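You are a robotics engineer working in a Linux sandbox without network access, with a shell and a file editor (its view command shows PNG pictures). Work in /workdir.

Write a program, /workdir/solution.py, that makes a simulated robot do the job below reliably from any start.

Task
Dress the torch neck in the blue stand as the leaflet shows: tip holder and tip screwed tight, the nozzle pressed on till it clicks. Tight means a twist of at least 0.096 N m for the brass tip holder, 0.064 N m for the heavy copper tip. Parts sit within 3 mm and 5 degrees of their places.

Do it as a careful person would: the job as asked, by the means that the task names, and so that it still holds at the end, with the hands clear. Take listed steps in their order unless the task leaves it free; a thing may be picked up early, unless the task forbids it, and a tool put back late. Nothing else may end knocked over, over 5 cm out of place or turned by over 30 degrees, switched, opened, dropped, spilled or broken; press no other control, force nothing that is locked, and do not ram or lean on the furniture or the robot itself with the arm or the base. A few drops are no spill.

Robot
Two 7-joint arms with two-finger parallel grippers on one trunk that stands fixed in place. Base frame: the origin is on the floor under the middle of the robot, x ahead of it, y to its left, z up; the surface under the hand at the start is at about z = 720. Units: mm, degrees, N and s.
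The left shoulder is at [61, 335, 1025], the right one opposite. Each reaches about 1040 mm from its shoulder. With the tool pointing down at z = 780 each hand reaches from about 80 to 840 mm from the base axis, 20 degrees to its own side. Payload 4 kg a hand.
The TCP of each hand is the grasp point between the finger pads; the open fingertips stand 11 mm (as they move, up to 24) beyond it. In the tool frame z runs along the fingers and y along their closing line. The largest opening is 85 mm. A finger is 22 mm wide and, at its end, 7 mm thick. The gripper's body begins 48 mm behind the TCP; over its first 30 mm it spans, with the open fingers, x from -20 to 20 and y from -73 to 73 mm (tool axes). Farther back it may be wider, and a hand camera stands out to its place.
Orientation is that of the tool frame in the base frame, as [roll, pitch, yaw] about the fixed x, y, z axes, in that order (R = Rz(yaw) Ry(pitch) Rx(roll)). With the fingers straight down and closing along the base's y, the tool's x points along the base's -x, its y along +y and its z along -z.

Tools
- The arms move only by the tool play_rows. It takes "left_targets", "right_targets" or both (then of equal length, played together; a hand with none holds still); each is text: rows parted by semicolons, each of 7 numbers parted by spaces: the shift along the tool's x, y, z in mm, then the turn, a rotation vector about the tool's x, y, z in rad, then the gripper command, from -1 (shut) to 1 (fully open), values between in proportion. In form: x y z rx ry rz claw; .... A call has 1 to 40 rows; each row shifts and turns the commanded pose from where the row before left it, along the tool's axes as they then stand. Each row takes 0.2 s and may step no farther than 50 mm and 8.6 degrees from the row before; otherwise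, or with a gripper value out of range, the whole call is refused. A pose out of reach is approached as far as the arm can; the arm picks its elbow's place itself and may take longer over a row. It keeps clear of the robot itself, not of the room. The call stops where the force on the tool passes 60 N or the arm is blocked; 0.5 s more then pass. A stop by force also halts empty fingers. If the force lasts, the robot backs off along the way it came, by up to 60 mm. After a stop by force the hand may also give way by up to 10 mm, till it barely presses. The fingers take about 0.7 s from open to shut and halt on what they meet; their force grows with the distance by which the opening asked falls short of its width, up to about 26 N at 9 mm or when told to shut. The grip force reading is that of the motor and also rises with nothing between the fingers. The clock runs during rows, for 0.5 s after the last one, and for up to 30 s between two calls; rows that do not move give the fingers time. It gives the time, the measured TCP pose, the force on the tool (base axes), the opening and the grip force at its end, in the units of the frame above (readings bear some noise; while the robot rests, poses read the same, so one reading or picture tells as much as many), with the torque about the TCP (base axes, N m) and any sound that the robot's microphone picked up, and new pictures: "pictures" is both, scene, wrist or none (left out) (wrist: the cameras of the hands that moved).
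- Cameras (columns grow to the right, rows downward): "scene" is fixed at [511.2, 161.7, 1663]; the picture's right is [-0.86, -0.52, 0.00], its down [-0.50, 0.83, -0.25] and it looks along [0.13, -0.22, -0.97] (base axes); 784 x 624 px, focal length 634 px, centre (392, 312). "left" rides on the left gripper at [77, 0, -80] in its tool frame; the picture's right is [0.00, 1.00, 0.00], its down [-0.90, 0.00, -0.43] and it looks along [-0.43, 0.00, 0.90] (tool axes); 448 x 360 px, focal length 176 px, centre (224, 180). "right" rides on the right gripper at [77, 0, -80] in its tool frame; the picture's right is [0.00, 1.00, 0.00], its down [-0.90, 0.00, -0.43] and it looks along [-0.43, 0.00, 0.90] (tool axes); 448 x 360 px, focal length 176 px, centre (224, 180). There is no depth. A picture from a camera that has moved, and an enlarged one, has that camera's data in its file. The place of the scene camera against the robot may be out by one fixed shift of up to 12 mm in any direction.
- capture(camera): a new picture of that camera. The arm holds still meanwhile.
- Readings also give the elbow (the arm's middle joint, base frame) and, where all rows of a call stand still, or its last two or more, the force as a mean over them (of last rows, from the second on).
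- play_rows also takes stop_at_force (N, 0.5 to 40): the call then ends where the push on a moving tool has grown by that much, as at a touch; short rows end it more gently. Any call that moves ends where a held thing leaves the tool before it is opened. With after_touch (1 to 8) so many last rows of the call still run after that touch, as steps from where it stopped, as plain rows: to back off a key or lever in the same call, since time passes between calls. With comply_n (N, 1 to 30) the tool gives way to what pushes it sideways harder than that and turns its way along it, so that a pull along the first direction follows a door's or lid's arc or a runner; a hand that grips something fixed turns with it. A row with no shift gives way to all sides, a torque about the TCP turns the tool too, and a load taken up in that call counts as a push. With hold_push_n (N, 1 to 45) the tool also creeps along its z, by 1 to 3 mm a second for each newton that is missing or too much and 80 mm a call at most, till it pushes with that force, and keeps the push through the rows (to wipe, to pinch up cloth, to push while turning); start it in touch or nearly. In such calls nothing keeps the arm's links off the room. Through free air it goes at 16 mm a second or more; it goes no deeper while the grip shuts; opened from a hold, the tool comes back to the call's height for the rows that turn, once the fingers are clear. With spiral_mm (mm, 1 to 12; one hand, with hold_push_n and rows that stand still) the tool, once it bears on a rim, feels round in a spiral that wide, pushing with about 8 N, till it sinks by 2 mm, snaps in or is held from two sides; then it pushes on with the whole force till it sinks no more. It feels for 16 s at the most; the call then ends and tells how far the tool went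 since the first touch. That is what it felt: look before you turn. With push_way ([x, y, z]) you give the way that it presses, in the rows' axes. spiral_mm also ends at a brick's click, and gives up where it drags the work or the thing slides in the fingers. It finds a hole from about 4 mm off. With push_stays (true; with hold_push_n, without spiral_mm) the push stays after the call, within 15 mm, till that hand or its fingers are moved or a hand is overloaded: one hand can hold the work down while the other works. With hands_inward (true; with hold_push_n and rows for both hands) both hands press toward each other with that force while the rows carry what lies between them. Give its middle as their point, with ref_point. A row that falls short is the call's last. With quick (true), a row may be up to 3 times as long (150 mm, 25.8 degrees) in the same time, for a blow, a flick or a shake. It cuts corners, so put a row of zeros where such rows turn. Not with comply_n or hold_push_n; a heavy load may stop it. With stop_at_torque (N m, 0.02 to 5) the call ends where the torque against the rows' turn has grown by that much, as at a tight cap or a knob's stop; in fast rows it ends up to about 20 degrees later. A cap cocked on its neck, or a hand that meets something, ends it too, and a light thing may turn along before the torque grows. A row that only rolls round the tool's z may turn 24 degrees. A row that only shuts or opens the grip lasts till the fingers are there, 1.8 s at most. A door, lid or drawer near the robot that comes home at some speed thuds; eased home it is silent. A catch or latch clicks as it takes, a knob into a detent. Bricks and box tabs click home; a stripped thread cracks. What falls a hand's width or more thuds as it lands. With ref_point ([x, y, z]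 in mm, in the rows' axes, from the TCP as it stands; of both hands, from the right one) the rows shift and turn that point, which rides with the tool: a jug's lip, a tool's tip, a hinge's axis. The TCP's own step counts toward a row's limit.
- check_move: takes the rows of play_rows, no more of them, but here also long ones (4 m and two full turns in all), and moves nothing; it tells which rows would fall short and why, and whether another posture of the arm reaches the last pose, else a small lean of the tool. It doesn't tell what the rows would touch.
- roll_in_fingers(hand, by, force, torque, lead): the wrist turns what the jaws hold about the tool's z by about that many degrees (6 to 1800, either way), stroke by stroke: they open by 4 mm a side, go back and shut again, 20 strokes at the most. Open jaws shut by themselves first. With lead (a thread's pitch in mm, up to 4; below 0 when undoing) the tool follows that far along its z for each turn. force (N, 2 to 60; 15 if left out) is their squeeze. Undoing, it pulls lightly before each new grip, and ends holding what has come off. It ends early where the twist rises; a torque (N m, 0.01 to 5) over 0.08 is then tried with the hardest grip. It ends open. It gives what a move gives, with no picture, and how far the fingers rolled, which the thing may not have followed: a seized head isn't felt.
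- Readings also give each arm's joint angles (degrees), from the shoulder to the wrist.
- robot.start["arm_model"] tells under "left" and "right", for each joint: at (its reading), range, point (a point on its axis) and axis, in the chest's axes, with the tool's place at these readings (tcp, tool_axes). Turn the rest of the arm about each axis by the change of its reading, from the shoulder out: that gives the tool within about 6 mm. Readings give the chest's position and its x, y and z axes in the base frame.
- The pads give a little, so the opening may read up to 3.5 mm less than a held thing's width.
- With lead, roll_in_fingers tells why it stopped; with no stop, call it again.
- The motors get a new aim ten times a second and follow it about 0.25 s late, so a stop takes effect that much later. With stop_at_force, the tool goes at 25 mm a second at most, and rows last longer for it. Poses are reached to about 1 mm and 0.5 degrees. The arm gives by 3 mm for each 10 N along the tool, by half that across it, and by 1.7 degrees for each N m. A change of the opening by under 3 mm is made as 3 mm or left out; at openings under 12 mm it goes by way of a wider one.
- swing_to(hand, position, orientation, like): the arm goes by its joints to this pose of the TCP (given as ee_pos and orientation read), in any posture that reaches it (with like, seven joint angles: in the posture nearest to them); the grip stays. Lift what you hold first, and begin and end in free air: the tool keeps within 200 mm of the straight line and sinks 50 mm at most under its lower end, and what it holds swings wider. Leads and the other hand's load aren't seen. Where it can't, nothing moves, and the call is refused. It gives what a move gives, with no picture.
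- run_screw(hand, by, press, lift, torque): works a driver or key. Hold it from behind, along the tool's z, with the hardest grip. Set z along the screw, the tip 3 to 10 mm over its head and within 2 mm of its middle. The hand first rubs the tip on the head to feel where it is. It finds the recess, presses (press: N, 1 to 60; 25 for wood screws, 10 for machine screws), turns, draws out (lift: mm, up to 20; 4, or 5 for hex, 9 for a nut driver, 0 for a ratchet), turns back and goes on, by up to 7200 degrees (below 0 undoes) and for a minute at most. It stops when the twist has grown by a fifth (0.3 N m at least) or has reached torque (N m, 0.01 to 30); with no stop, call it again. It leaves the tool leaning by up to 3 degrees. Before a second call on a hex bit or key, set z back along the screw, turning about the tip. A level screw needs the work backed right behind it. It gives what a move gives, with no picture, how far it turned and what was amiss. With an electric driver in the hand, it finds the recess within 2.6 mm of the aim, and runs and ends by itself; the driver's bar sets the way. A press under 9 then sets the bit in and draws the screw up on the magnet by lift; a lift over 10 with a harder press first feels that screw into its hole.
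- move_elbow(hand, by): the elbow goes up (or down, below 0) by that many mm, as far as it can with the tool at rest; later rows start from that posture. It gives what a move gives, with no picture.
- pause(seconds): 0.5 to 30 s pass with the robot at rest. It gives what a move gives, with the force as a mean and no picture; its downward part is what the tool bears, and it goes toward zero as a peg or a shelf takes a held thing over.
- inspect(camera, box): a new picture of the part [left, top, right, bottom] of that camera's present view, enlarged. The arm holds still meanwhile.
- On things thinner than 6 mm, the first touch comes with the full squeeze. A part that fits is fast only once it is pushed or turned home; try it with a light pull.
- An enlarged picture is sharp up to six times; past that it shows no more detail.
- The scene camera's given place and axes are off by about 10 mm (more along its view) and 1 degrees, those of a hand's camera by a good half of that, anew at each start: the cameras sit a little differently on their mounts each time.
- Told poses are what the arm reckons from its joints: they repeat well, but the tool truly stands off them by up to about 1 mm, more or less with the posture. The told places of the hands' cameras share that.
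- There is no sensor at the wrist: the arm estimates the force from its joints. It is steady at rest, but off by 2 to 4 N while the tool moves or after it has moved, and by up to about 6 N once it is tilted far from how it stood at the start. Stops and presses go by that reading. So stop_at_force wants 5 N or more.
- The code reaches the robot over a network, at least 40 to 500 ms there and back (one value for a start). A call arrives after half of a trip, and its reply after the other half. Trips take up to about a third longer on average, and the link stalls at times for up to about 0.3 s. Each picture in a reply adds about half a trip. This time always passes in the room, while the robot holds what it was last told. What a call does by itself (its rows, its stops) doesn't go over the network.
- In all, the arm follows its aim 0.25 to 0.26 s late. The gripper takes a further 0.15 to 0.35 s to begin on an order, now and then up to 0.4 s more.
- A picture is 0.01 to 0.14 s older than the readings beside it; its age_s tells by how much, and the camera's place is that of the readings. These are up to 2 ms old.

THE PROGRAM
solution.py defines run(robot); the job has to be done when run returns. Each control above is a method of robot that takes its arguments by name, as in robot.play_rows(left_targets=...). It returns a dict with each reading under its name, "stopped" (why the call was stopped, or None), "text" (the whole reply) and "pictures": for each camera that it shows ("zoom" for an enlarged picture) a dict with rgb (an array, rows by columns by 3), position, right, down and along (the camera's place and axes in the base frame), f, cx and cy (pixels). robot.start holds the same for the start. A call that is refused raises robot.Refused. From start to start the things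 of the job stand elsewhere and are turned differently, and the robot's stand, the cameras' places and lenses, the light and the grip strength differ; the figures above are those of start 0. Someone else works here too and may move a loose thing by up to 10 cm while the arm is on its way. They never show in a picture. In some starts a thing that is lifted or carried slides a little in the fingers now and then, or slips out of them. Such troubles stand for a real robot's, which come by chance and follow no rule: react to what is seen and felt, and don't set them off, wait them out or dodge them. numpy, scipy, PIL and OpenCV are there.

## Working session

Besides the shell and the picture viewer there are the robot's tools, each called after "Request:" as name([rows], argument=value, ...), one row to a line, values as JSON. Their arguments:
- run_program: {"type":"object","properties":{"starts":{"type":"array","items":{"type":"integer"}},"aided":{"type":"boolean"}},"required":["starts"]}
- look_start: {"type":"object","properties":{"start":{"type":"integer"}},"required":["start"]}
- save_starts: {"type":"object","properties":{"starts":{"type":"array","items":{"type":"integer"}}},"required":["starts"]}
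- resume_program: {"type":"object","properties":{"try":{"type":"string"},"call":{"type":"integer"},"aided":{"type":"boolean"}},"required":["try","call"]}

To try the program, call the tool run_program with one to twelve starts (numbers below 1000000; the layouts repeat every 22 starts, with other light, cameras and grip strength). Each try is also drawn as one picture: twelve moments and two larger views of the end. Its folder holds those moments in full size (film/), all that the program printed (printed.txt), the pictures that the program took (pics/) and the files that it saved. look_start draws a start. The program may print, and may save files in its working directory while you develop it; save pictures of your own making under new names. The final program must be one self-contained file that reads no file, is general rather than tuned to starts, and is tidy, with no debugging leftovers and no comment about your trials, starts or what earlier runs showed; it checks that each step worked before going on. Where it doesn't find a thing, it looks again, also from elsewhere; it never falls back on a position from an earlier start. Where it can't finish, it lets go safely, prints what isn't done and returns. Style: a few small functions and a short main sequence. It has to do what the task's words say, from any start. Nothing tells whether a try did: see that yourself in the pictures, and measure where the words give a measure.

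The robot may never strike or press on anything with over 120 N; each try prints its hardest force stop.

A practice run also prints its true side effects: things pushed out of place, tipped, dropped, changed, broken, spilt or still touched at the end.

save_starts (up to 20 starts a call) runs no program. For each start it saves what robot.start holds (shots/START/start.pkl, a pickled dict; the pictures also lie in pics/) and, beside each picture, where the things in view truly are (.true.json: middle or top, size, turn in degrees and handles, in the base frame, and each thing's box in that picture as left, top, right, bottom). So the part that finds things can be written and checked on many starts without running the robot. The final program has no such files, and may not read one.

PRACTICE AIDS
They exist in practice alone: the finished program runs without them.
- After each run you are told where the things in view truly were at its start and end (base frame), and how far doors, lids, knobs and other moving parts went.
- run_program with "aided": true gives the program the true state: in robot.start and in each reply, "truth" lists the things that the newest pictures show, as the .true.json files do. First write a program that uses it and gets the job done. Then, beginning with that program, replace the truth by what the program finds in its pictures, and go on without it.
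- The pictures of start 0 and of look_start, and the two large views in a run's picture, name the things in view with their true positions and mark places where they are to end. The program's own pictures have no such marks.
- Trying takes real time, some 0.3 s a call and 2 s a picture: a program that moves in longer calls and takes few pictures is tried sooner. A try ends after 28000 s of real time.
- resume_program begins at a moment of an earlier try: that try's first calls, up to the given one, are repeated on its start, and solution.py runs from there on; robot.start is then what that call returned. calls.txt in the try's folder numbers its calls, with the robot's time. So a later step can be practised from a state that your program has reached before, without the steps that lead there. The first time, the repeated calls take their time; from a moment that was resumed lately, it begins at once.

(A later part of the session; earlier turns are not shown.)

```bash
cd /workdir; ls; ls dev runs; cat dev/a_base.py dev/b_arm.py
```

```text
dev
pics
runs
shots
solution.py
start0
dev:
a_base.py
b_arm.py
c_fit.py
d_parts.py
dbg.py
last.sh
mk.sh
mont.py
mounts0.pkl
mounts1.pkl
mounts10.pkl
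mounts11.pkl
mounts2.pkl
mounts3.pkl
mounts4.pkl
mounts5.pkl
mounts6.pkl
mounts7.pkl
mounts8.pkl
mounts9.pkl
off.py
ov.py
poses.pkl
t1.py
t2.py
t3.py
t4.py
t5.py
x0.py

runs:
002_start0
003_start0
004_start0
005_start0
006_start0
006_start11
006_start8
008_start0
009_start0
010_start0
011_start0
012_start0
013_start0
014_start0
015_start0
016_start0
017_start0
018_start0
019_start0
020_start0
021_start1
021_start8
022_start0
022_start10
022_start11
022_start2
022_start3
022_start4
022_start5
022_start6
022_start7
022_start9
import cv2
import numpy as np
from scipy import ndimage
from scipy.spatial.transform import Rotation

X, Y, Z = np.eye(3)
TABLE = 720.0
CLEAR = 885.0                           # above this height a hand passes over everything on the table
ARM, HAND = 735.0, 309.5                # shoulder to wrist, stretched; wrist to TCP
FINGERTIP = 24.0                        # beyond the TCP, at the openings used here
CAMERA = np.array([[0, -0.9025, -0.4307, 77], [1, 0, 0, 0], [0, -0.4307, 0.9025, -80], [0, 0, 0, 1]])


class Trouble(Exception):
    """A step did not work out."""


# ---------------------------------------------------------------- geometry

def unit(v):
    return v / np.linalg.norm(v, axis=-1, keepdims=True)


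def turn(vector):
    return Rotation.from_rotvec(vector).as_matrix()


def rotvec(matrix):
    return Rotation.from_matrix(matrix).as_rotvec()


def euler(T):
    """Roll, pitch and yaw in degrees; also where the x axis stands upright."""
    yaw = np.arctan2(T[1, 0], T[0, 0])
    R = turn(-yaw * Z) @ T[:3, :3]
    return np.degrees([np.arctan2(-R[1, 2], R[1, 1]), np.arctan2(-R[2, 0], R[0, 0]), yaw]).tolist()


def heading(degrees):
    return np.array([np.cos(np.radians(degrees)), np.sin(np.radians(degrees)), 0.0])


def angle(a, b):
    return np.degrees(np.arccos(np.clip(unit(a) @ unit(b), -1, 1)))


def pose(axes, origin):
    T = np.eye(4)
    T[:3, :3], T[:3, 3] = axes, origin
    return T


def spin(axis, degrees):
    return pose(turn(axis * np.radians(degrees)), 0)


def frame(origin, z, x):
    """The pose with this z axis whose x axis is nearest to x."""
    z = unit(z)
    y = unit(np.cross(z, x))
    return pose(np.column_stack([np.cross(y, z), y, z]), origin)


def shifted(T, shift):
    return pose(T[:3, :3], T[:3, 3] + shift)


def apply(T, points):
    return points @ T[:3, :3].T + T[:3, 3]


def line(start, end, step):
    """Poses that lead straight from one pose to another."""
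    shift, about = end[:3, 3] - start[:3, 3], rotvec(end[:3, :3] @ start[:3, :3].T)
    count = int(max(np.linalg.norm(shift) / step, np.degrees(np.linalg.norm(about)) / 8)) + 1
    return [pose(turn(about * t) @ start[:3, :3], start[:3, 3] + shift * t) for t in np.arange(1, count + 1) / count]


def block(x, y, z, spacing):
    """Points that fill a box."""
    ranges = [np.linspace(a, b, int((b - a) / spacing) + 2) for a, b in (x, y, z)]
    return np.stack(np.meshgrid(*ranges), -1).reshape(-1, 3)


def fingers(opening):
    """Points that fill the two fingers, in the tool frame."""
    inner = opening / 2
    one = np.vstack([block((-9, 9), (inner, inner + 7.5), (FINGERTIP - 2, FINGERTIP), 4),
                     block((-11, 11), (inner, inner + 7.5), (0, FINGERTIP - 3), 5),
                     block((-10, 10), (inner + 8, inner + 14), (-12, FINGERTIP - 7), 7),
                     block((-14, 14), (inner, inner + 27), (-40, -14), 10)])
    return np.vstack([one, one * [1, -1, 1]])


BODY = np.vstack([block((-20, 20), (-68, 68), (-85, -42), 15), block((-50, 40), (-40, 40), (-120, -78), 20),
                  block((60, 92), (-16, 16), (-105, -72), 16), block((-46, 70), (-48, 48), (-160, -115), 25),
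                  block((-46, 46), (-46, 46), (-HAND, -160), 40)])


# ---------------------------------------------------------------- arms

class Arm:
    """One arm: its readings, its kinematics, its moves and its camera."""

    def __init__(self, robot, name):
        self.robot, self.name = robot, name
        self.side = 1 if name == "left" else -1
        model = robot.start["arm_model"][name]
        chest = np.array(robot.start["chest position"])
        self.zero = np.radians(model["at"])
        self.limits = np.radians(model["range"])
        self.pivots = np.array(model["point"]) + chest
        self.axes = unit(np.array(model["axis"]))
        tool = np.array(model["tool_axes"])
        self.tool = frame(np.array(model["tcp"]) + chest, tool[2], tool[0])
        self.lens = robot.start["pictures"][name]
        self.mount = np.eye(4)          # the camera's true pose in its told one
        self.load = None                # points of the held part, in the tool frame
        self.read(robot.start)
        self.aim, self.opening = self.pose, 85.0

    def read(self, reply):
        get = lambda key: np.array(reply[f"{self.name}_{key}"], float)
        axes = Rotation.from_euler("xyz", get("orientation"), degrees=True).as_matrix()
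        self.pose = pose(axes, get("ee_pos"))
        self.joints = np.radians(get("joint angles"))
        self.force, self.width = get("force"), float(get("width"))
        if reply.get("stopped"):
            self.aim = self.pose
        if self.load is not None and (self.width < 6 or "left the tool" in (reply["stopped"] or "")):
            self.load = None
            raise Trouble("the part slipped out of the fingers")
        return reply

    def forward(self, joints):
        """The tool pose, its Jacobian and the elbow."""
        turns = turn(self.axes * (joints - self.zero)[:, None])
        T, pivots, axes = np.eye(4), [], []
        for R, pivot, axis in zip(turns, self.pivots, self.axes):
            pivots.append(apply(T, pivot))
            axes.append(T[:3, :3] @ axis)
            T = T @ pose(R, pivot - R @ pivot)
        T = T @ self.tool
        return T, np.vstack([np.cross(axes, T[:3, 3] - pivots).T / 300, np.transpose(axes)]), pivots[3]

    def descend(self, target, joints, easing=0):
        """Joint angles for a pose, found from the given ones and clear of the joints' ends, or None."""
        rest, weight = joints.copy(), np.array([1, 1, 2, 0, 0.2, 0.2, 0])
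        low, high = (self.limits + np.radians([10, -10])).T
        low[3] = np.radians(18)
        for step in range(easing + 25):
            T, J, _ = self.forward(joints)
            miss = np.r_[(target[:3, 3] - T[:3, 3]) / 300, rotvec(target[:3, :3] @ T[:3, :3].T)]
            if step > easing and np.linalg.norm(miss) < 0.002:
                return joints
            inverse = J.T @ np.linalg.inv(J @ J.T + 0.0005 * np.eye(6))
            change = inverse @ miss + (np.eye(7) - inverse @ J) @ (weight * (rest - joints)) * 0.3 * (step < easing)
            joints = joints + change / max(1, np.abs(change).max() / 0.4)
            if step < easing:
                joints[6] = (joints[6] + np.pi) % (2 * np.pi) - np.pi
            joints = np.clip(joints, low, high)
        return None

    def outward(self, point):
        """The level direction from the shoulder to a point."""
        return unit((point - self.pivots[1]) * [1, 1, 0])

    def spare_reach(self, target):
        return ARM - np.linalg.norm(apply(target, -HAND * Z) - self.pivots[1])

    def solve(self, target):
        """A posture for a pose with the elbow up and not out to the side, or None."""
        if self.spare_reach(target) < 0:
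            return None
        for swivel, wrist in ((0, 70), (-35, 70), (35, 70), (0, -50)):
            joints = np.radians([-15, 50, swivel, 70, 20, wrist, 0])
            T = self.forward(joints)[0]
            joints[6] = np.arctan2(target[:3, 0] @ T[:3, 1], target[:3, 0] @ T[:3, 0]) * self.side
            joints = self.descend(target, joints, easing=15)
            if joints is not None and joints[1] > 0:
                elbow = self.forward(joints)[2]
                if elbow[2] > 1000 and (elbow[0] > 330 or abs(elbow[1]) < 430):
                    return joints
        return None

    def follow(self, poses, **options):
        """Plays one row for each pose; gives the last reply."""
        claw = np.clip(self.opening / 42.5 - 1, -1, 1)
        for first in range(0, len(poses), 40):
            part = poses[first:first + 40]
            steps = [np.linalg.inv(a) @ b for a, b in zip([self.aim] + part, part)]
            text = "; ".join(" ".join(f"{v:.5f}" for v in [*T[:3, 3], *rotvec(T[:3, :3]), claw]) for T in steps)
            self.aim = part[-1]
            reply = self.read(self.robot.play_rows(**{f"{self.name}_targets": text}, pictures="none", **options))
            if reply["stopped"]:
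                return reply
            if np.linalg.norm(self.pose[:3, 3] - self.aim[:3, 3]) > 25:
                self.aim = self.pose
                raise Trouble(f"the {self.name} arm fell short")
        return reply

    def move(self, target, step=30.0):
        if np.abs(target - self.aim).max() > 0.001 and self.follow(line(self.aim, target, step))["stopped"]:
            raise Trouble(f"the {self.name} arm met something")

    def feel(self, target, force, step=4.0):
        """Moves until a touch; tells whether there was one."""
        return bool(self.follow(line(self.aim, target, step), stop_at_force=force)["stopped"])

    def settle(self, target):
        """Moves, then takes up what the joints' friction left over."""
        self.move(target)
        for _ in range(3):
            miss = target[:3, 3] - self.pose[:3, 3]
            if 0.4 < np.linalg.norm(miss) < 3:
                self.move(shifted(self.aim, 0.8 * miss))

    def grip(self, opening):
        if opening:
            self.load = None
        self.opening = opening
        self.follow([self.aim] * 2)

    def hop(self, joints, target=None):
        """One short swing to a posture."""
        target = self.forward(joints)[0] if target is None else target
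        self.aim = self.pose
        self.read(self.robot.swing_to(hand=self.name, position=target[:3, 3].tolist(),
                                      orientation=euler(target), like=np.degrees(joints).tolist()))
        if np.linalg.norm(self.pose[:3, 3] - target[:3, 3]) > 10:
            self.aim = self.pose
            raise Trouble(f"the {self.name} arm was held up")
        self.aim = target

    def cleared(self, T):
        """The pose, lifted clear of everything on the table and drawn back into reach."""
        points = np.vstack([fingers(max(self.opening, self.width)), BODY] + [self.load] * (self.load is not None))
        T = shifted(T, Z * max(0, CLEAR - apply(T, points)[:, 2].min()))
        for _ in range(60):
            if self.spare_reach(T) < 15:
                T = shifted(T, -4 * self.outward(apply(T, -HAND * Z)))
        return T

    def swing(self, target):
        """Rises, and goes over everything on the table to above the target."""
        start, end = self.cleared(self.aim), self.cleared(target)
        last = self.solve(end)
        if last is None:
            raise Trouble(f"the {self.name} arm can't reach {target[:3, 3].round()}")
        self.move(start)
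        first = self.joints
        count = int(np.abs((last - first) * [1, 1, 1, 1, 0.7, 1, 0.35]).max() / 0.6) + 1
        for t in np.arange(1, count) / count:
            guess = first + (last - first) * t
            T = self.cleared(pose(self.forward(guess)[0][:3, :3], (start + (end - start) * t)[:3, 3]))
            joints = self.descend(T, guess)
            self.hop(guess if joints is None else joints, T)
        self.hop(last, end)

    def unfold(self):
        """From any posture into the one that the other moves start from."""
        if self.joints[1] < 0:
            self.read(self.robot.move_elbow(hand=self.name, by=200))
            for shoulder in (self.joints[0], 0):
                self.hop(np.r_[shoulder, 0, shoulder, np.radians([90, 0, 90]), self.joints[6]])
        self.park()

    def park(self):
        self.swing(frame(np.array([480, 400 * self.side, 1000]), -Z, X))

    def zoom(self, box):
        return self.robot.inspect(camera=self.name, box=[float(v) for v in box])["pictures"]["zoom"]

    def look(self, target, half):
        """An enlarged picture that shows about half mm to each side of the target."""
        self.read(self.robot.pause(seconds=0.5))
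        local = apply(np.linalg.inv(self.pose @ CAMERA @ self.mount), target)
        size, f = np.array(self.lens["rgb"].shape[1::-1]), self.lens["f"]
        reach = size * np.clip(half * f / local[2] / size[1], 1 / 12, 1 / 2)
        middle = np.clip(local[:2] / local[2] * f + [self.lens["cx"], self.lens["cy"]], reach, size - reach)
        return View(self.zoom([*middle - reach, *middle + reach]), self)

    def panorama(self):
        """All that the camera sees beyond the fingers, put together from enlarged pictures."""
        self.read(self.robot.pause(seconds=0.5))
        tile = np.tile(self.lens["rgb"].shape[1::-1], 2) / 4
        tiles = [[self.zoom(tile * [c, r, c + 1, r + 1]) for c in range(4)] for r in range(3)]
        rows = [joined([tile["rgb"] for tile in row]).swapaxes(0, 1) for row in tiles]
        return View({**tiles[0][0], "rgb": joined(rows).swapaxes(0, 1)}, self)
```

```bash
cd /workdir; cat dev/c_fit.py dev/d_parts.py
```

```text
# ---------------------------------------------------------------- shapes and pictures

class Shape:
    """A turned part: its outline and bore as (height, radius), the circles that show as edges, a hexagon at its foot."""

    def __init__(self, outline, rims, bore=((0, 0),), hexagon=0.0):
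        self.outline, self.bore = np.array(outline, float), np.array(bore, float)
        self.rims, self.hexagon = rims, hexagon
        self.low, self.high = self.outline[[0, -1], 0]
        self.middle = Z * (self.low + self.high) / 2

    def contains(self, points, margin=0.0):
        x, y, z = np.moveaxis(points, -1, 0)
        radius = np.hypot(x, y)
        if self.hexagon:
            flats = radius * np.cos((np.arctan2(y, x) + np.pi / 6) % (np.pi / 3) - np.pi / 6)
            radius = np.where(z < self.hexagon, flats, radius)
        return ((z > self.low - margin) & (z < self.high + margin) & (radius < np.interp(z, *self.outline.T) + margin)
                & (radius >= np.interp(z, *self.bore.T) - margin))

    def surface(self):
        """Points all over the part's outside."""
        heights = np.linspace(self.low, self.high, int((self.high - self.low) / 2) + 2)
        return np.array([heading(a) * np.interp(z, *self.outline.T) + Z * z for z in heights for a in range(0, 360, 20)])

    def edges(self, eye, spacing):
        """Points on the edges that an eye (in the part's frame) can see, and their directions."""
        points, tangents = [], []

        def straight(a, b):
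            count = max(int(np.linalg.norm(b - a) / spacing), 1)
            points.append(a + (b - a) * ((np.arange(count) + 0.5) / count)[:, None])
            tangents.append(np.tile(unit(b - a), (count, 1)))

        for z, r in self.rims:
            t = np.linspace(0, 2 * np.pi, int(2 * np.pi * r / spacing), endpoint=False)
            points.append(np.column_stack([r * np.cos(t), r * np.sin(t), np.full_like(t, z)]))
            tangents.append(np.column_stack([-np.sin(t), np.cos(t), 0 * t]))
        for (z0, r0), (z1, r1) in zip(self.outline, self.outline[1:]):
            if z1 - z0 < 1.5 or (self.hexagon and z1 <= self.hexagon):
                continue
            ratio = (r0 + (r1 - r0) / (z1 - z0) * (eye[2] - z0)) / max(np.hypot(*eye[:2]), 1e-6)
            for sign in (-1, 1) if abs(ratio) < 1 else ():
                out = heading(np.degrees(np.arctan2(eye[1], eye[0]) + sign * np.arccos(ratio)))
                straight(out * r0 + Z * z0, out * r1 + Z * z1)
        for k in range(6 if self.hexagon else 0):
            a, b = (heading(60 * k + d) * self.outline[0, 1] / np.cos(np.pi / 6) for d in (30, 90))
            for start, end in ((a, b), (a + Z * self.hexagon, b + Z * self.hexagon), (a, a + Z * self.hexagon)):
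                straight(start, end)
        points, tangents = np.vstack(points), np.vstack(tangents)
        rays = unit(eye - points)
        seen = ~self.contains(points[:, None] + rays[:, None] * 0.5 * 1.2 ** np.arange(28)[:, None], -0.12).any(1)
        seen &= np.abs((rays * tangents).sum(1)) < 0.95
        return points[seen], tangents[seen]


class View:
    """A picture with its camera; the camera's pose follows the arm's present idea of its mount."""

    def __init__(self, picture, arm):
        self.arm, self.rgb = arm, np.ascontiguousarray(picture["rgb"], np.float32)
        self.told = frame(np.array(picture["position"], float), np.array(picture["along"]), np.array(picture["right"]))
        self.f, self.centre = picture["f"], np.array([picture["cx"], picture["cy"]]) - 0.5
        self.size = np.array(self.rgb.shape[1::-1])
        self.image = cv2.GaussianBlur(np.log(self.rgb + 25), (0, 0), 0.9)
        self.slopes = cv2.Sobel(self.image, -1, 1, 0) / 8, cv2.Sobel(self.image, -1, 0, 1) / 8
        self.grain = float(np.median(np.linalg.norm(np.dstack(self.slopes), axis=2))) + 0.002
        self.maps = {}

    @property
    def camera(self):
        return self.told @ self.arm.mount

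    def project(self, points):
        local = apply(np.linalg.inv(self.camera), points)
        return local[..., :2] / local[..., 2:] * self.f + self.centre

    def rays(self, pixels):
        local = np.concatenate([(pixels - self.centre) / self.f, np.ones(pixels.shape[:-1] + (1,))], -1)
        return unit(local @ self.camera[:3, :3].T)

    def scale(self, point):
        """Pixels to the millimetre at a point."""
        return self.f / ((point - self.camera[:3, 3]) @ self.camera[:3, 2])

    def sharpness(self, slopes, nx, ny):
        """How clearly these slopes show an edge with this normal, from 0 to 1."""
        over = ((slopes[0] * nx + slopes[1] * ny) ** 2).sum(-1)
        along = ((slopes[1] * nx - slopes[0] * ny) ** 2).sum(-1)
        clean = np.sqrt(np.maximum(over - 3 * along, 0))
        return clean / (clean + 5 * self.grain)

    def strength(self, pixels, normals):
        """The same at these pixels (points by samples), for each point's normal."""
        return self.sharpness([sample(s, pixels) for s in self.slopes], normals[:, None, :1], normals[:, None, 1:])

    def outline(self, shape, T, spacing=0.8):
        """The part's edges in this picture: points, their directions, pixels and normals."""
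        points, tangents = shape.edges(apply(np.linalg.inv(T), self.camera[:3, 3]), spacing)
        points, tangents = apply(T, points), tangents @ T[:3, :3].T
        pixels = self.project(points)
        normals = unit(self.project(points + 0.1 * tangents) - pixels)[:, ::-1] * [1, -1]
        return points, tangents, pixels, normals

    def chroma(self):
        """Red against green and green against blue, as they differ from the table's grey."""
        chroma = -np.diff(self.image, axis=2)
        return chroma - self.arm.white

    def shows(self, colour):
        """Where the picture has a colour, given as bounds of its chroma."""
        chroma = self.chroma()
        return ((chroma > colour[0]) & (chroma < colour[1])).all(2).astype(np.float32)

    def directions(self, colour):
        """At half size and a little spread: the edges in eight directions that border on a colour."""
        if colour not in self.maps:
            near = cv2.dilate(self.shows(colour), np.ones((5, 5)))
            maps = [self.sharpness(self.slopes, *heading(22.5 * k)[:2].astype(np.float32)) * near for k in range(8)]
            maps = [cv2.dilate(m, np.ones((3, 3)))[::2, ::2] for m in maps]
            self.maps[colour] = [np.pad(np.maximum(m, 0.7 * cv2.dilate(m, np.ones((3, 3)))), BORDER) for m in maps]
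        return self.maps[colour]

    def match(self, shape, colour, T, shifts):
        """How well the part's edges lie on the picture's, for each shift of its pose."""
        _, _, pixels, normals = self.outline(shape, T, 2.5)
        middle = apply(T, shape.middle)
        offsets = np.clip(np.round((pixels - self.project(middle)) / 2).astype(int), -BORDER, BORDER)
        cells = np.round(np.clip(self.project(middle + shifts), 0, self.size - 2) / 2).astype(int) + BORDER
        low, high, maps = cells.min(0), cells.max(0) + 1, self.directions(colour)
        kinds = np.round(np.arctan2(normals[:, 1], normals[:, 0]) * 8 / np.pi).astype(int) % 8
        total = sum(maps[k][low[1] + y:high[1] + y, low[0] + x:high[0] + x] for (x, y), k in zip(offsets, kinds))
        return total[tuple((cells - low).T[::-1])] / len(kinds)


BORDER = 100


def joined(tiles):
    """Pictures side by side, each as bright as its neighbour where they meet."""
    whole = np.float32(tiles[0])
    for tile in tiles[1:]:
        whole = np.hstack([whole, tile * np.median((whole[:, -1] + 1) / (tile[:, 0] + 1.0))])
    return whole * np.mean(tiles) / whole.mean()


def sample(image, pixels):
    pixels = np.ascontiguousarray(pixels, np.float32)
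    return cv2.remap(image, pixels, None, cv2.INTER_LINEAR, borderMode=cv2.BORDER_CONSTANT)


def best_shift(view, shape, T, reach):
    """The shift in pixels, by up to reach mm, that lays the part's edges best on the picture's."""
    _, _, pixels, normals = view.outline(shape, T, 2.0)
    scale = view.scale(T[:3, 3])
    steps = np.arange(-reach * scale, reach * scale + 1, max(1.5, reach * scale / 35))
    shifts = np.stack(np.meshgrid(steps, steps), -1).reshape(-1, 2)
    return shifts[view.strength(pixels[:, None] + shifts, normals).mean(0).argmax()]


def edge_planes(view, shape, T, reach, shift):
    """The part's edge points; for each the plane (camera axes) in which the picture shows that edge, and a weight."""
    points, tangents, pixels, normals = view.outline(shape, T)
    pixels, rows = pixels + shift, np.arange(len(points))
    steps = np.linspace(-1, 1, 25) * max(reach * view.scale(T[:3, 3]), 2.0)
    strength = view.strength(pixels[:, None] + normals[:, None] * steps[:, None], normals)
    peaks = (strength[:, 1:-1] >= strength[:, :-2]) & (strength[:, 1:-1] > strength[:, 2:])
    best = (strength[:, 1:-1] * peaks * (1 - 0.7 * np.linspace(-1, 1, 25)[1:-1] ** 2)).argmax(1) + 1
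    before, top, after = (strength[rows, best + k] for k in (-1, 0, 1))
    offset = steps[best] + np.clip((after - before) / (4 * top - 2 * (before + after) + 1e-9), -1, 1) * np.diff(steps)[0]
    planes = unit(np.cross(view.rays(pixels + normals * offset[:, None]), tangents)) @ view.camera[:3, :3]
    inside = ((pixels > 1) & (pixels < view.size - 2)).all(1)
    return apply(np.linalg.inv(T), points[inside]), planes[inside], (top * peaks[rows, best - 1])[inside]


def fit(views, shape, T, search=0.0, slack=(30, 30, 30), tilt=(1, 1, 1), axes=np.eye(3), mount=None,
        reaches=(2.5, 1.5, 1.0, 0.7, 0.5, 0.35, 0.3)):
    """Moves the pose T until the part's edges lie on the pictures' edges; gives the pose and the share of edges met.

    slack (mm) and tilt (rad) tell how far T is likely to be off along and about the axes. With mount, that arm's
    camera mount is found too.
    """
    first, own = T, np.outer(T[:3, 2], T[:3, 2])
    prior = np.diag(0.25 / np.r_[np.ones(6), 7, 7, 7, 0.012, 0.012, 0.012] ** 2)
    prior[:3, :3] = axes / np.square(slack) @ axes.T / 4
    prior[3:6, 3:6] = (np.eye(3) - own) @ (axes / np.square(tilt) @ axes.T / 4) @ (np.eye(3) - own) + own
    shifts = [best_shift(view, shape, T, search) if search else 0.0 for view in views]
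    for reach in reaches:
        matches = [edge_planes(view, shape, T, reach, shift) for view, shift in zip(views, shifts)]
        for spread in (5.0 if search else reach, reach, reach / 2):
            rows, misses = [], []
            for view, (points, planes, _) in zip(views, matches):
                points, camera = apply(T, points), view.camera
                local, normals = apply(np.linalg.inv(camera), points), planes @ camera[:3, :3].T
                rows.append(np.hstack([normals, np.cross(points - T[:3, 3], normals),
                                       -np.hstack([planes, np.cross(local, planes)]) * (view.arm is mount)]))
                misses.append((planes * local).sum(1))
            J, miss, weight = np.vstack(rows), np.concatenate(misses), np.concatenate([m[2] for m in matches])
            trust = weight / (1 + (miss / spread) ** 2) ** 2
            known = mount.mount if mount else np.eye(4)
            off = np.r_[(T - first)[:3, 3], rotvec(T[:3, :3] @ first[:3, :3].T), known[:3, 3], rotvec(known[:3, :3])]
            hessian = J.T @ (J * trust[:, None]) + prior
            hessian[3:6, 3:6] += np.outer(T[:3, 2], T[:3, 2]) * (0 if shape.hexagon else 1e6)
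            change = -np.linalg.solve(hessian, J.T @ (trust * miss) + prior @ off)
            T = pose(turn(change[3:6]) @ T[:3, :3], T[:3, 3] + change[:3])
            if mount:
                mount.mount = known @ pose(turn(change[9:]), change[6:9])
        search, shifts = 0.0, [0.0] * len(views)
    return T, float(np.sum(np.minimum(weight / 0.45, 1) * (np.abs(miss) < 0.3)) / max(len(miss), 1))


def ring(radius, height, bore, chamfer):
    inside = [(0, bore + chamfer), (chamfer, bore), (height - chamfer, bore), (height, bore + chamfer)]
    outside = [(0, radius), (height, radius)]
    return Shape(outside, outside + inside, inside)


def resting(tilts, step, around=360):
    """Orientations with the axis at these tilts from upright, for headings a step apart."""
    return [spin(Z, h) @ spin(X, t) for t in tilts for h in range(0, around, step if t % 180 else 360)]


STUD = Shape([(-6, 13.5), (0, 13.5), (0.01, 7), (22, 7), (23.4, 4.95), (29, 4.95), (31.6, 4)],
             [(0, 13.5), (0, 7), (29, 4.95), (31.6, 4)])
SHAPES = {
    "insulator": ring(10.05, 11.8, 7.2, 1.1),
    "spring": ring(9.55, 9.8, 7.3, 0.9),
    "holder": Shape([(0, 8.5), (12, 8.5), (12.01, 6.2), (30, 6.2)],
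                    [(0, 4.6), (12.01, 6.2), (20, 6.2), (30, 6.1), (29.5, 3.9)], [(0, 4.6), (29.4, 3.9), (30, 4.9)], 12),
    "diffuser": ring(9.6, 16, 6.7, 0.5),
    "tip": Shape([(0, 2.6), (3, 3.6), (8, 3.6), (8.01, 5.85), (30, 5.85), (38, 3.2)], [(0, 2.6), (8.01, 5.85), (38, 3.2)]),
    "nozzle": Shape([(0, 13.45), (55, 13.45), (83.7, 10.2)], [(0, 13.45), (0, 9.8), (12.6, 13.45), (83.7, 10.2), (83.7, 7.7)],
                    [(0, 9.8), (55, 9.8), (83.7, 7.7)]),
}
RINGS = resting([0, 25], 60) + resting([50], 20) + resting([90], 15, 180)
POSES = {"insulator": RINGS, "spring": RINGS, "diffuser": RINGS,
         "holder": resting([0, 65, 96, 118], 10) , "tip": resting([72, 90, 108], 8), "nozzle": resting([0, 80, 90, 100], 5)}
ANY = ((-9, -9), (9, 9))


def matches(views, shape, colour, poses, places):
    """For each orientation the best of the places, with its score; the best first."""
    middle, found = places.mean(0), []
    for T in poses:
        T = shifted(T, middle - apply(T, shape.middle))
        scores = np.mean([view.match(shape, colour, T, places - middle) for view in views], axis=0)
        found.append((scores.max(), shifted(T, places[scores.argmax()] - middle)))
    return sorted(found, key=lambda item: -item[0])


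def best_fit(views, shape, guesses):
    """The best fit from these poses, and then from small changes to it."""
    best = max((fit(views, shape, T) for T in guesses), key=lambda found: found[1])
    middle = apply(best[0], shape.middle)
    for change in [spin(axis, by) for axis in (X, Y) for by in (-7, 7)] + [spin(Z, by) for by in (-20, 20)]:
        for rise in (-2, 2):
            T = best[0] @ change
            best = max(best, fit(views, shape, shifted(T, middle + rise * Z - apply(T, shape.middle))), key=lambda found: found[1])
    return best


GREY = (-0.1, -0.1), (0.1, 0.1)
COLOURS = {"insulator": ((0.35, -0.1), (1, 0.17)), "holder": ((0.03, 0.4), (0.34, 0.8)), "tip": ((0.3, 0.2), (0.7, 0.55)),
           "spring": GREY, "diffuser": GREY, "nozzle": GREY}


def candidates(view, shape, colour, poses, height):
    """The places on the table where a panorama shows something like this part, each with its score."""
    found, square = [], block((-40, 40), (-40, 40), (0, 0), 1.2)[::2]
    for x in range(520, 900, 80):
        for y in view.camera[1, 3] + np.arange(-320, 321, 80):
            places = square + [x, y, height]
            if sample(view.shows(colour), view.project(places)[None]).sum() > 5:
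                found += matches([view], shape, colour, poses, places)
    distinct = []
    for score, T in sorted(found, key=lambda item: -item[0])[:3000]:
        place = apply(T, shape.middle)
        if all(np.linalg.norm(place - other) > 20 for _, other in distinct):
            distinct.append((score, place))
    return distinct[:6]
```

```bash
cd /workdir; cat dev/t5.py dev/off.py dev/dbg.py dev/x0.py dev/mk.sh dev/mont.py dev/ov.py
```

```text
def leaning(arm, places, local, lean=15):
    """Tool poses, all turned alike and leaning outward, that bring a point of the tool to each of the places."""
    out = arm.outward(np.mean(places, axis=0))
    for lean in range(lean, 70, 10):
        T = frame(0, -Z, out) @ spin(Y, lean)
        poses = [shifted(T, place - apply(T, local)) for place in places]
        if min(map(arm.spare_reach, poses)) > 35:
            break
    return poses
def run(robot):
    robot=Spy(robot)
    L,R=Arm(robot,'left'),Arm(robot,'right')
    log={'survey':[],'left':[],'right':[],'close':{}}
    def keep(v,extra=None): return dict(rgb=v.rgb,position=v.told[:3,3],right=v.told[:3,0],along=v.told[:3,2],f=v.f,cx=v.centre[0]+.5,cy=v.centre[1]+.5,hand=v.arm.name,tool=v.arm.pose,q=v.arm.joints,w=v.arm.width,extra=extra)
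    for a in (L,R): a.unfold();st('park',a)
    truth={t['name']:t for t in robot.truth}
    def upd(): truth.update({t['name']:t for t in robot.truth})
    for a in (L,R):
        T=frame(0,-Z,X)@spin(Y,15)
        a.swing(shifted(T,np.array([640,200*a.side,1100])-apply(T,CAMERA[:3,3])))
        log['survey'].append(keep(a.panorama()))
        robot.capture(camera=a.name);upd()
        a.park()
    log['truth']=dict(truth)
    s=truth['blue torch neck stand'];stud=np.array([*s['centre'][:2],812])+heading(s['yaw'])*30
    try:
     for a in (L,R):
        base=leaning(a,[stud],Z*85,5)[0]
        for lean,side,roll,p in [(0,0,0,(0,0,85)),(0,0,0,(80,0,85)),(0,0,0,(70,70,150)),(0,0,0,(0,0,200)),(0,0,90,(70,-70,110)),(0,0,90,(0,0,85)),(0,0,-90,(0,0,85)),(0,0,180,(0,0,85)),
              (35,0,90,(40,0,130)),(35,0,0,(0,0,110)),(15,25,0,(0,0,100)),(15,-25,0,(0,0,100))]:
            T=pose(base[:3,:3],stud)@spin(Y,lean)@spin(X,side)@spin(Z,roll)@pose(np.eye(3),-np.array(p))
            try: a.swing(T)
            except Exception as e: print(lean,side,roll,p,e);continue
            log[a.name].append(keep(a.look(stud,30),(lean,side,roll,p)))
        for n,t in list(truth.items()):
            n=n.split()[-1]
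            if n not in SHAPES or (n in ('insulator','spring','holder'))!=(a is L): continue
            c=np.array(truth[t['name']]['centre'])
            mid=np.array([min(c[0],810)-30,c[1],1005])
            out=[]
            for k,T in enumerate(leaning(a,[mid+d for d in ([-60,-60,0],[60,-60,0],[60,60,0],[-60,60,0])],CAMERA[:3,3])):
                a.swing(T) if k==0 else a.move(T)
                out.append((keep(a.look(c,55 if n=='nozzle' else 35)),keep(a.look(c,110))));upd()
            log['close'][n]=(out,truth[t['name']],c)
        a.park()
    finally:
        pickle.dump(log,open('log.pkl','wb'))
import os
exec(''.join(open(f'/workdir/dev/{n}.py').read() for n in os.environ.get('MODS','a_base b_arm c_fit d_parts').split()+['ov']))
np.set_printoptions(precision=2,suppress=True,linewidth=180)
def getlog(s):
    log=pickle.load(open(glob.glob(f'/workdir/runs/02[12]_start{s}/log.pkl')[0],'rb'))
    arms={'left':FA(),'right':FA()}
    f=f'/workdir/dev/mounts{s}.pkl'
    if os.path.exists(f):
        for n,m in pickle.load(open(f,'rb')).items(): arms[n].mount,arms[n].stud=m
    return log,arms,(lambda p:View(p,arms[p['hand']]))
def white(view):
    c=-np.diff(view.image,axis=2)[::8,::8].reshape(-1,2);w=np.median(c,0)
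    for _ in range(3): w=np.median(c[(np.abs(c-w)<.15).all(1)],0)
    return w
def pano(p):
    p=dict(p);rows=[joined([p['rgb'][360*r:360*r+360,448*c:448*c+448] for c in range(4)]).swapaxes(0,1) for r in range(3)]
    p['rgb']=joined(rows).swapaxes(0,1);return p


import pickle, time
class Spy:
    def __init__(s, robot):
        s.r=robot; s.start=robot.start; s.Refused=robot.Refused; s.n=0; s.log=[]; s.truth=robot.start.get('truth'); s.verbose=False
    def __getattr__(s,name):
        f=getattr(s.r,name)
        def g(**k):
            s.n+=1
            r=f(**k)
            s.last=r
            if r.get('truth'): s.truth=r['truth']
            return r
        return g
def st(tag,a,r=None):
    print(tag,a.name,'p',a.pose[:3,3].round(1),'aimerr',(a.pose[:3,3]-a.aim[:3,3]).round(1),'q',np.degrees(a.joints).round(),'F',a.force,'w',a.width, (r or {}).get('stopped'))
def extra(r):
    skip=('time','left_','right_','chest','left joints','right joints')
    return ' | '.join(l for l in r['text'].split('\n') if not l.startswith(skip))
import os
def setup(robot,s=0):
    live=robot.start
    robot=Spy(robot)
    if 'arm_model' not in live or 'left' not in live['pictures']:
        robot.start=pickle.load(open(f'/workdir/shots/{s}/start.pkl','rb'))
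    L,R=Arm(robot,'left'),Arm(robot,'right')
    if robot.start is not live:
        r=robot.pause(seconds=.5)
        for a in (L,R): a.read(r);a.aim=a.pose;a.opening=a.width if r[a.name+'_finger_force']<3 else 0
    L.mount=pose(turn(np.radians([-0.59,0.09,-0.01])),[2.32,0.89,2.65]);R.mount=pose(turn(np.radians([-0.35,-0.21,-0.18])),[0.44,-4.24,-2.87])
    return robot,L,R
def reach_of(w): return 24-57*(1-np.sqrt(1-(max(w/2-6,0)/57)**2))
S={'left':np.array([639.37,-53.24,797.4]),'right':np.array([639.97,-54.38,796.7])}
def park(a): a.swing(frame(np.array([520,330*a.side,1000.]),-Z,X))
def watch(R,h=20):
    z=unit(np.array([.55,.6,-.25]));p=S['right']+Z*h
    R.swing(frame(p-z*110-Z*15,z,Z))
def tr(robot,name):
    for t in robot.truth:
        if name in t['name']: print('  truth',t['name'],t['centre'],t.get('tilt'),t.get('yaw'))
cd /workdir; cat $(for f in "$@"; do echo dev/$f.py; done) > solution.py; python3 -c "import ast;ast.parse(open('solution.py').read())"
import sys
from PIL import Image
def mont(files,out='/tmp/m.png',cols=3,w=None):
    ims=[Image.open(f).convert('RGB') if isinstance(f,str) else Image.fromarray(f) for f in files]
    if w: ims=[i.resize((w,int(i.height*w/i.width)),Image.LANCZOS) for i in ims]
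    W=max(i.width for i in ims);H=max(i.height for i in ims)
    cols=min(cols,len(ims));rows=(len(ims)+cols-1)//cols
    M=Image.new('RGB',(W*cols,H*rows))
    for k,i in enumerate(ims): M.paste(i,(W*(k%cols),H*(k//cols)))
    M.save(out)
if __name__=='__main__':
    mont(sys.argv[3:],cols=int(sys.argv[1]),w=int(sys.argv[2]) or None)
import json,glob,sys,pickle,time
sys.path.insert(0,'/workdir/dev')
from mont import mont
from PIL import Image
import numpy as np, cv2
class FA:
    def __init__(s): s.mount=np.eye(4)
def load(f):
    p=json.load(open(f.replace('.png','.json')));p['rgb']=np.array(Image.open(f).convert('RGB'));return p
def draw(view,items,k=2):
    im=cv2.resize(np.clip(view.rgb,0,255).astype(np.uint8),None,fx=k,fy=k,interpolation=cv2.INTER_CUBIC)
    for shape,T in items:
        for p in view.outline(shape,T,0.8)[2]:
            cv2.circle(im,tuple(np.round(((p+.5)*k-.5)*16).astype(int)),16,(0,255,0),-1,cv2.LINE_AA,4)
    return im
```

```bash
cd /workdir; cat dev/t4.py; cat start0/pics/000_scene.true.json 2>/dev/null | head -50; ls shots shots/0 shots/0/pics; ls runs/019_start0
```

```text
def run(robot):
    robot,L,R=setup(robot)
    def see(n='nozzle',h=45,half=50):
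        L.look(S['left']+Z*h,half)
        return [(t['centre'],t['tilt']) for t in robot.truth if t['name'].endswith(n)]
    R.grip(50);R.move(shifted(R.aim,Z*70))
    c=np.array([667,-236,745.])
    views=[]
    R.swing(frame(c+[-30,0,150],-Z,X))
    for d in ([-30,0,80],[-30,-50,80],[10,0,100]):
        R.move(frame(c+d,-Z,X));views.append(R.look(c,55))
    best=[]
    for h in range(0,360,15):
        for e in (-10,0,10):
            d=heading(h)*np.cos(np.radians(e))+Z*np.sin(np.radians(e))
            T=frame(c-d*42,d,Z)
            best.append((np.mean([v.strength(o[2][:,None],o[3]).mean() for v in views for o in [v.outline(SHAPES['nozzle'],T,2)]]),h,e,T))
    best.sort(key=lambda b:-b[0])
    T,q=max((fit(views,SHAPES['nozzle'],b[3],search=3) for b in best[:6]),key=lambda f:f[1])
    print(T.round(2),q)
    d=T[:3,2]
    G=frame(apply(T,Z*42),-Z+d*d[2],d);G=G@pose(np.eye(3),-Z*13)
    R.swing(shifted(G,Z*150));R.grip(42);R.move(G@pose(np.eye(3),-Z*40));R.settle(G);R.grip(0);st('grip',R);r=R.move(shifted(G,Z*200));print(extra(r))
    held=np.linalg.inv(G)@T
    v=R.look(apply(R.pose@held,Z*42),60)
    T,q=fit([v],SHAPES['nozzle'],R.pose@held,search=2,slack=(2,2,2,.1,.1,.1));held=np.linalg.inv(R.pose)@T;print(held.round(2)[:3,2:].T,q)
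    Q=frame(S['right']+heading(40)*1.0,Z,-heading(40));P=Q@np.linalg.inv(held)
    R.swing(shifted(P,Z*130));R.settle(shifted(P,Z*88));st('over',R)
    R.look(S['right']+Z*90,70);print(see(h=90))
    r=R.move(shifted(P,Z*26),3,stop_at_force=6);print(round(R.pose[2,3]-P[2,3],1),R.force,extra(r),see())
    for k in range(30):
        r=R.move(shifted(R.aim,-Z*1.5),2);print(round(R.pose[2,3]-P[2,3],1),R.force,extra(r),r.get('sound'),end=';')
        if k==0: f0=R.force
        if R.force[2]-f0[2]>28:break
    print(r.keys())
    print(see())
    r=R.grip(42);R.move(shifted(R.aim,-R.aim[:3,2]*60));print(see())
    print(robot.n)
shots:
0
1
10
11
2
22
27
3
30
33
4
49
5
52
6
7
8
9

shots/0:
pics
start.pkl

shots/0/pics:
000_left.json
000_left.png
000_left.true.json
000_right.json
000_right.png
000_right.true.json
000_scene.json
000_scene.png
000_scene.true.json
calls.txt
film
film.png
pics
printed.txt
solution.py
```

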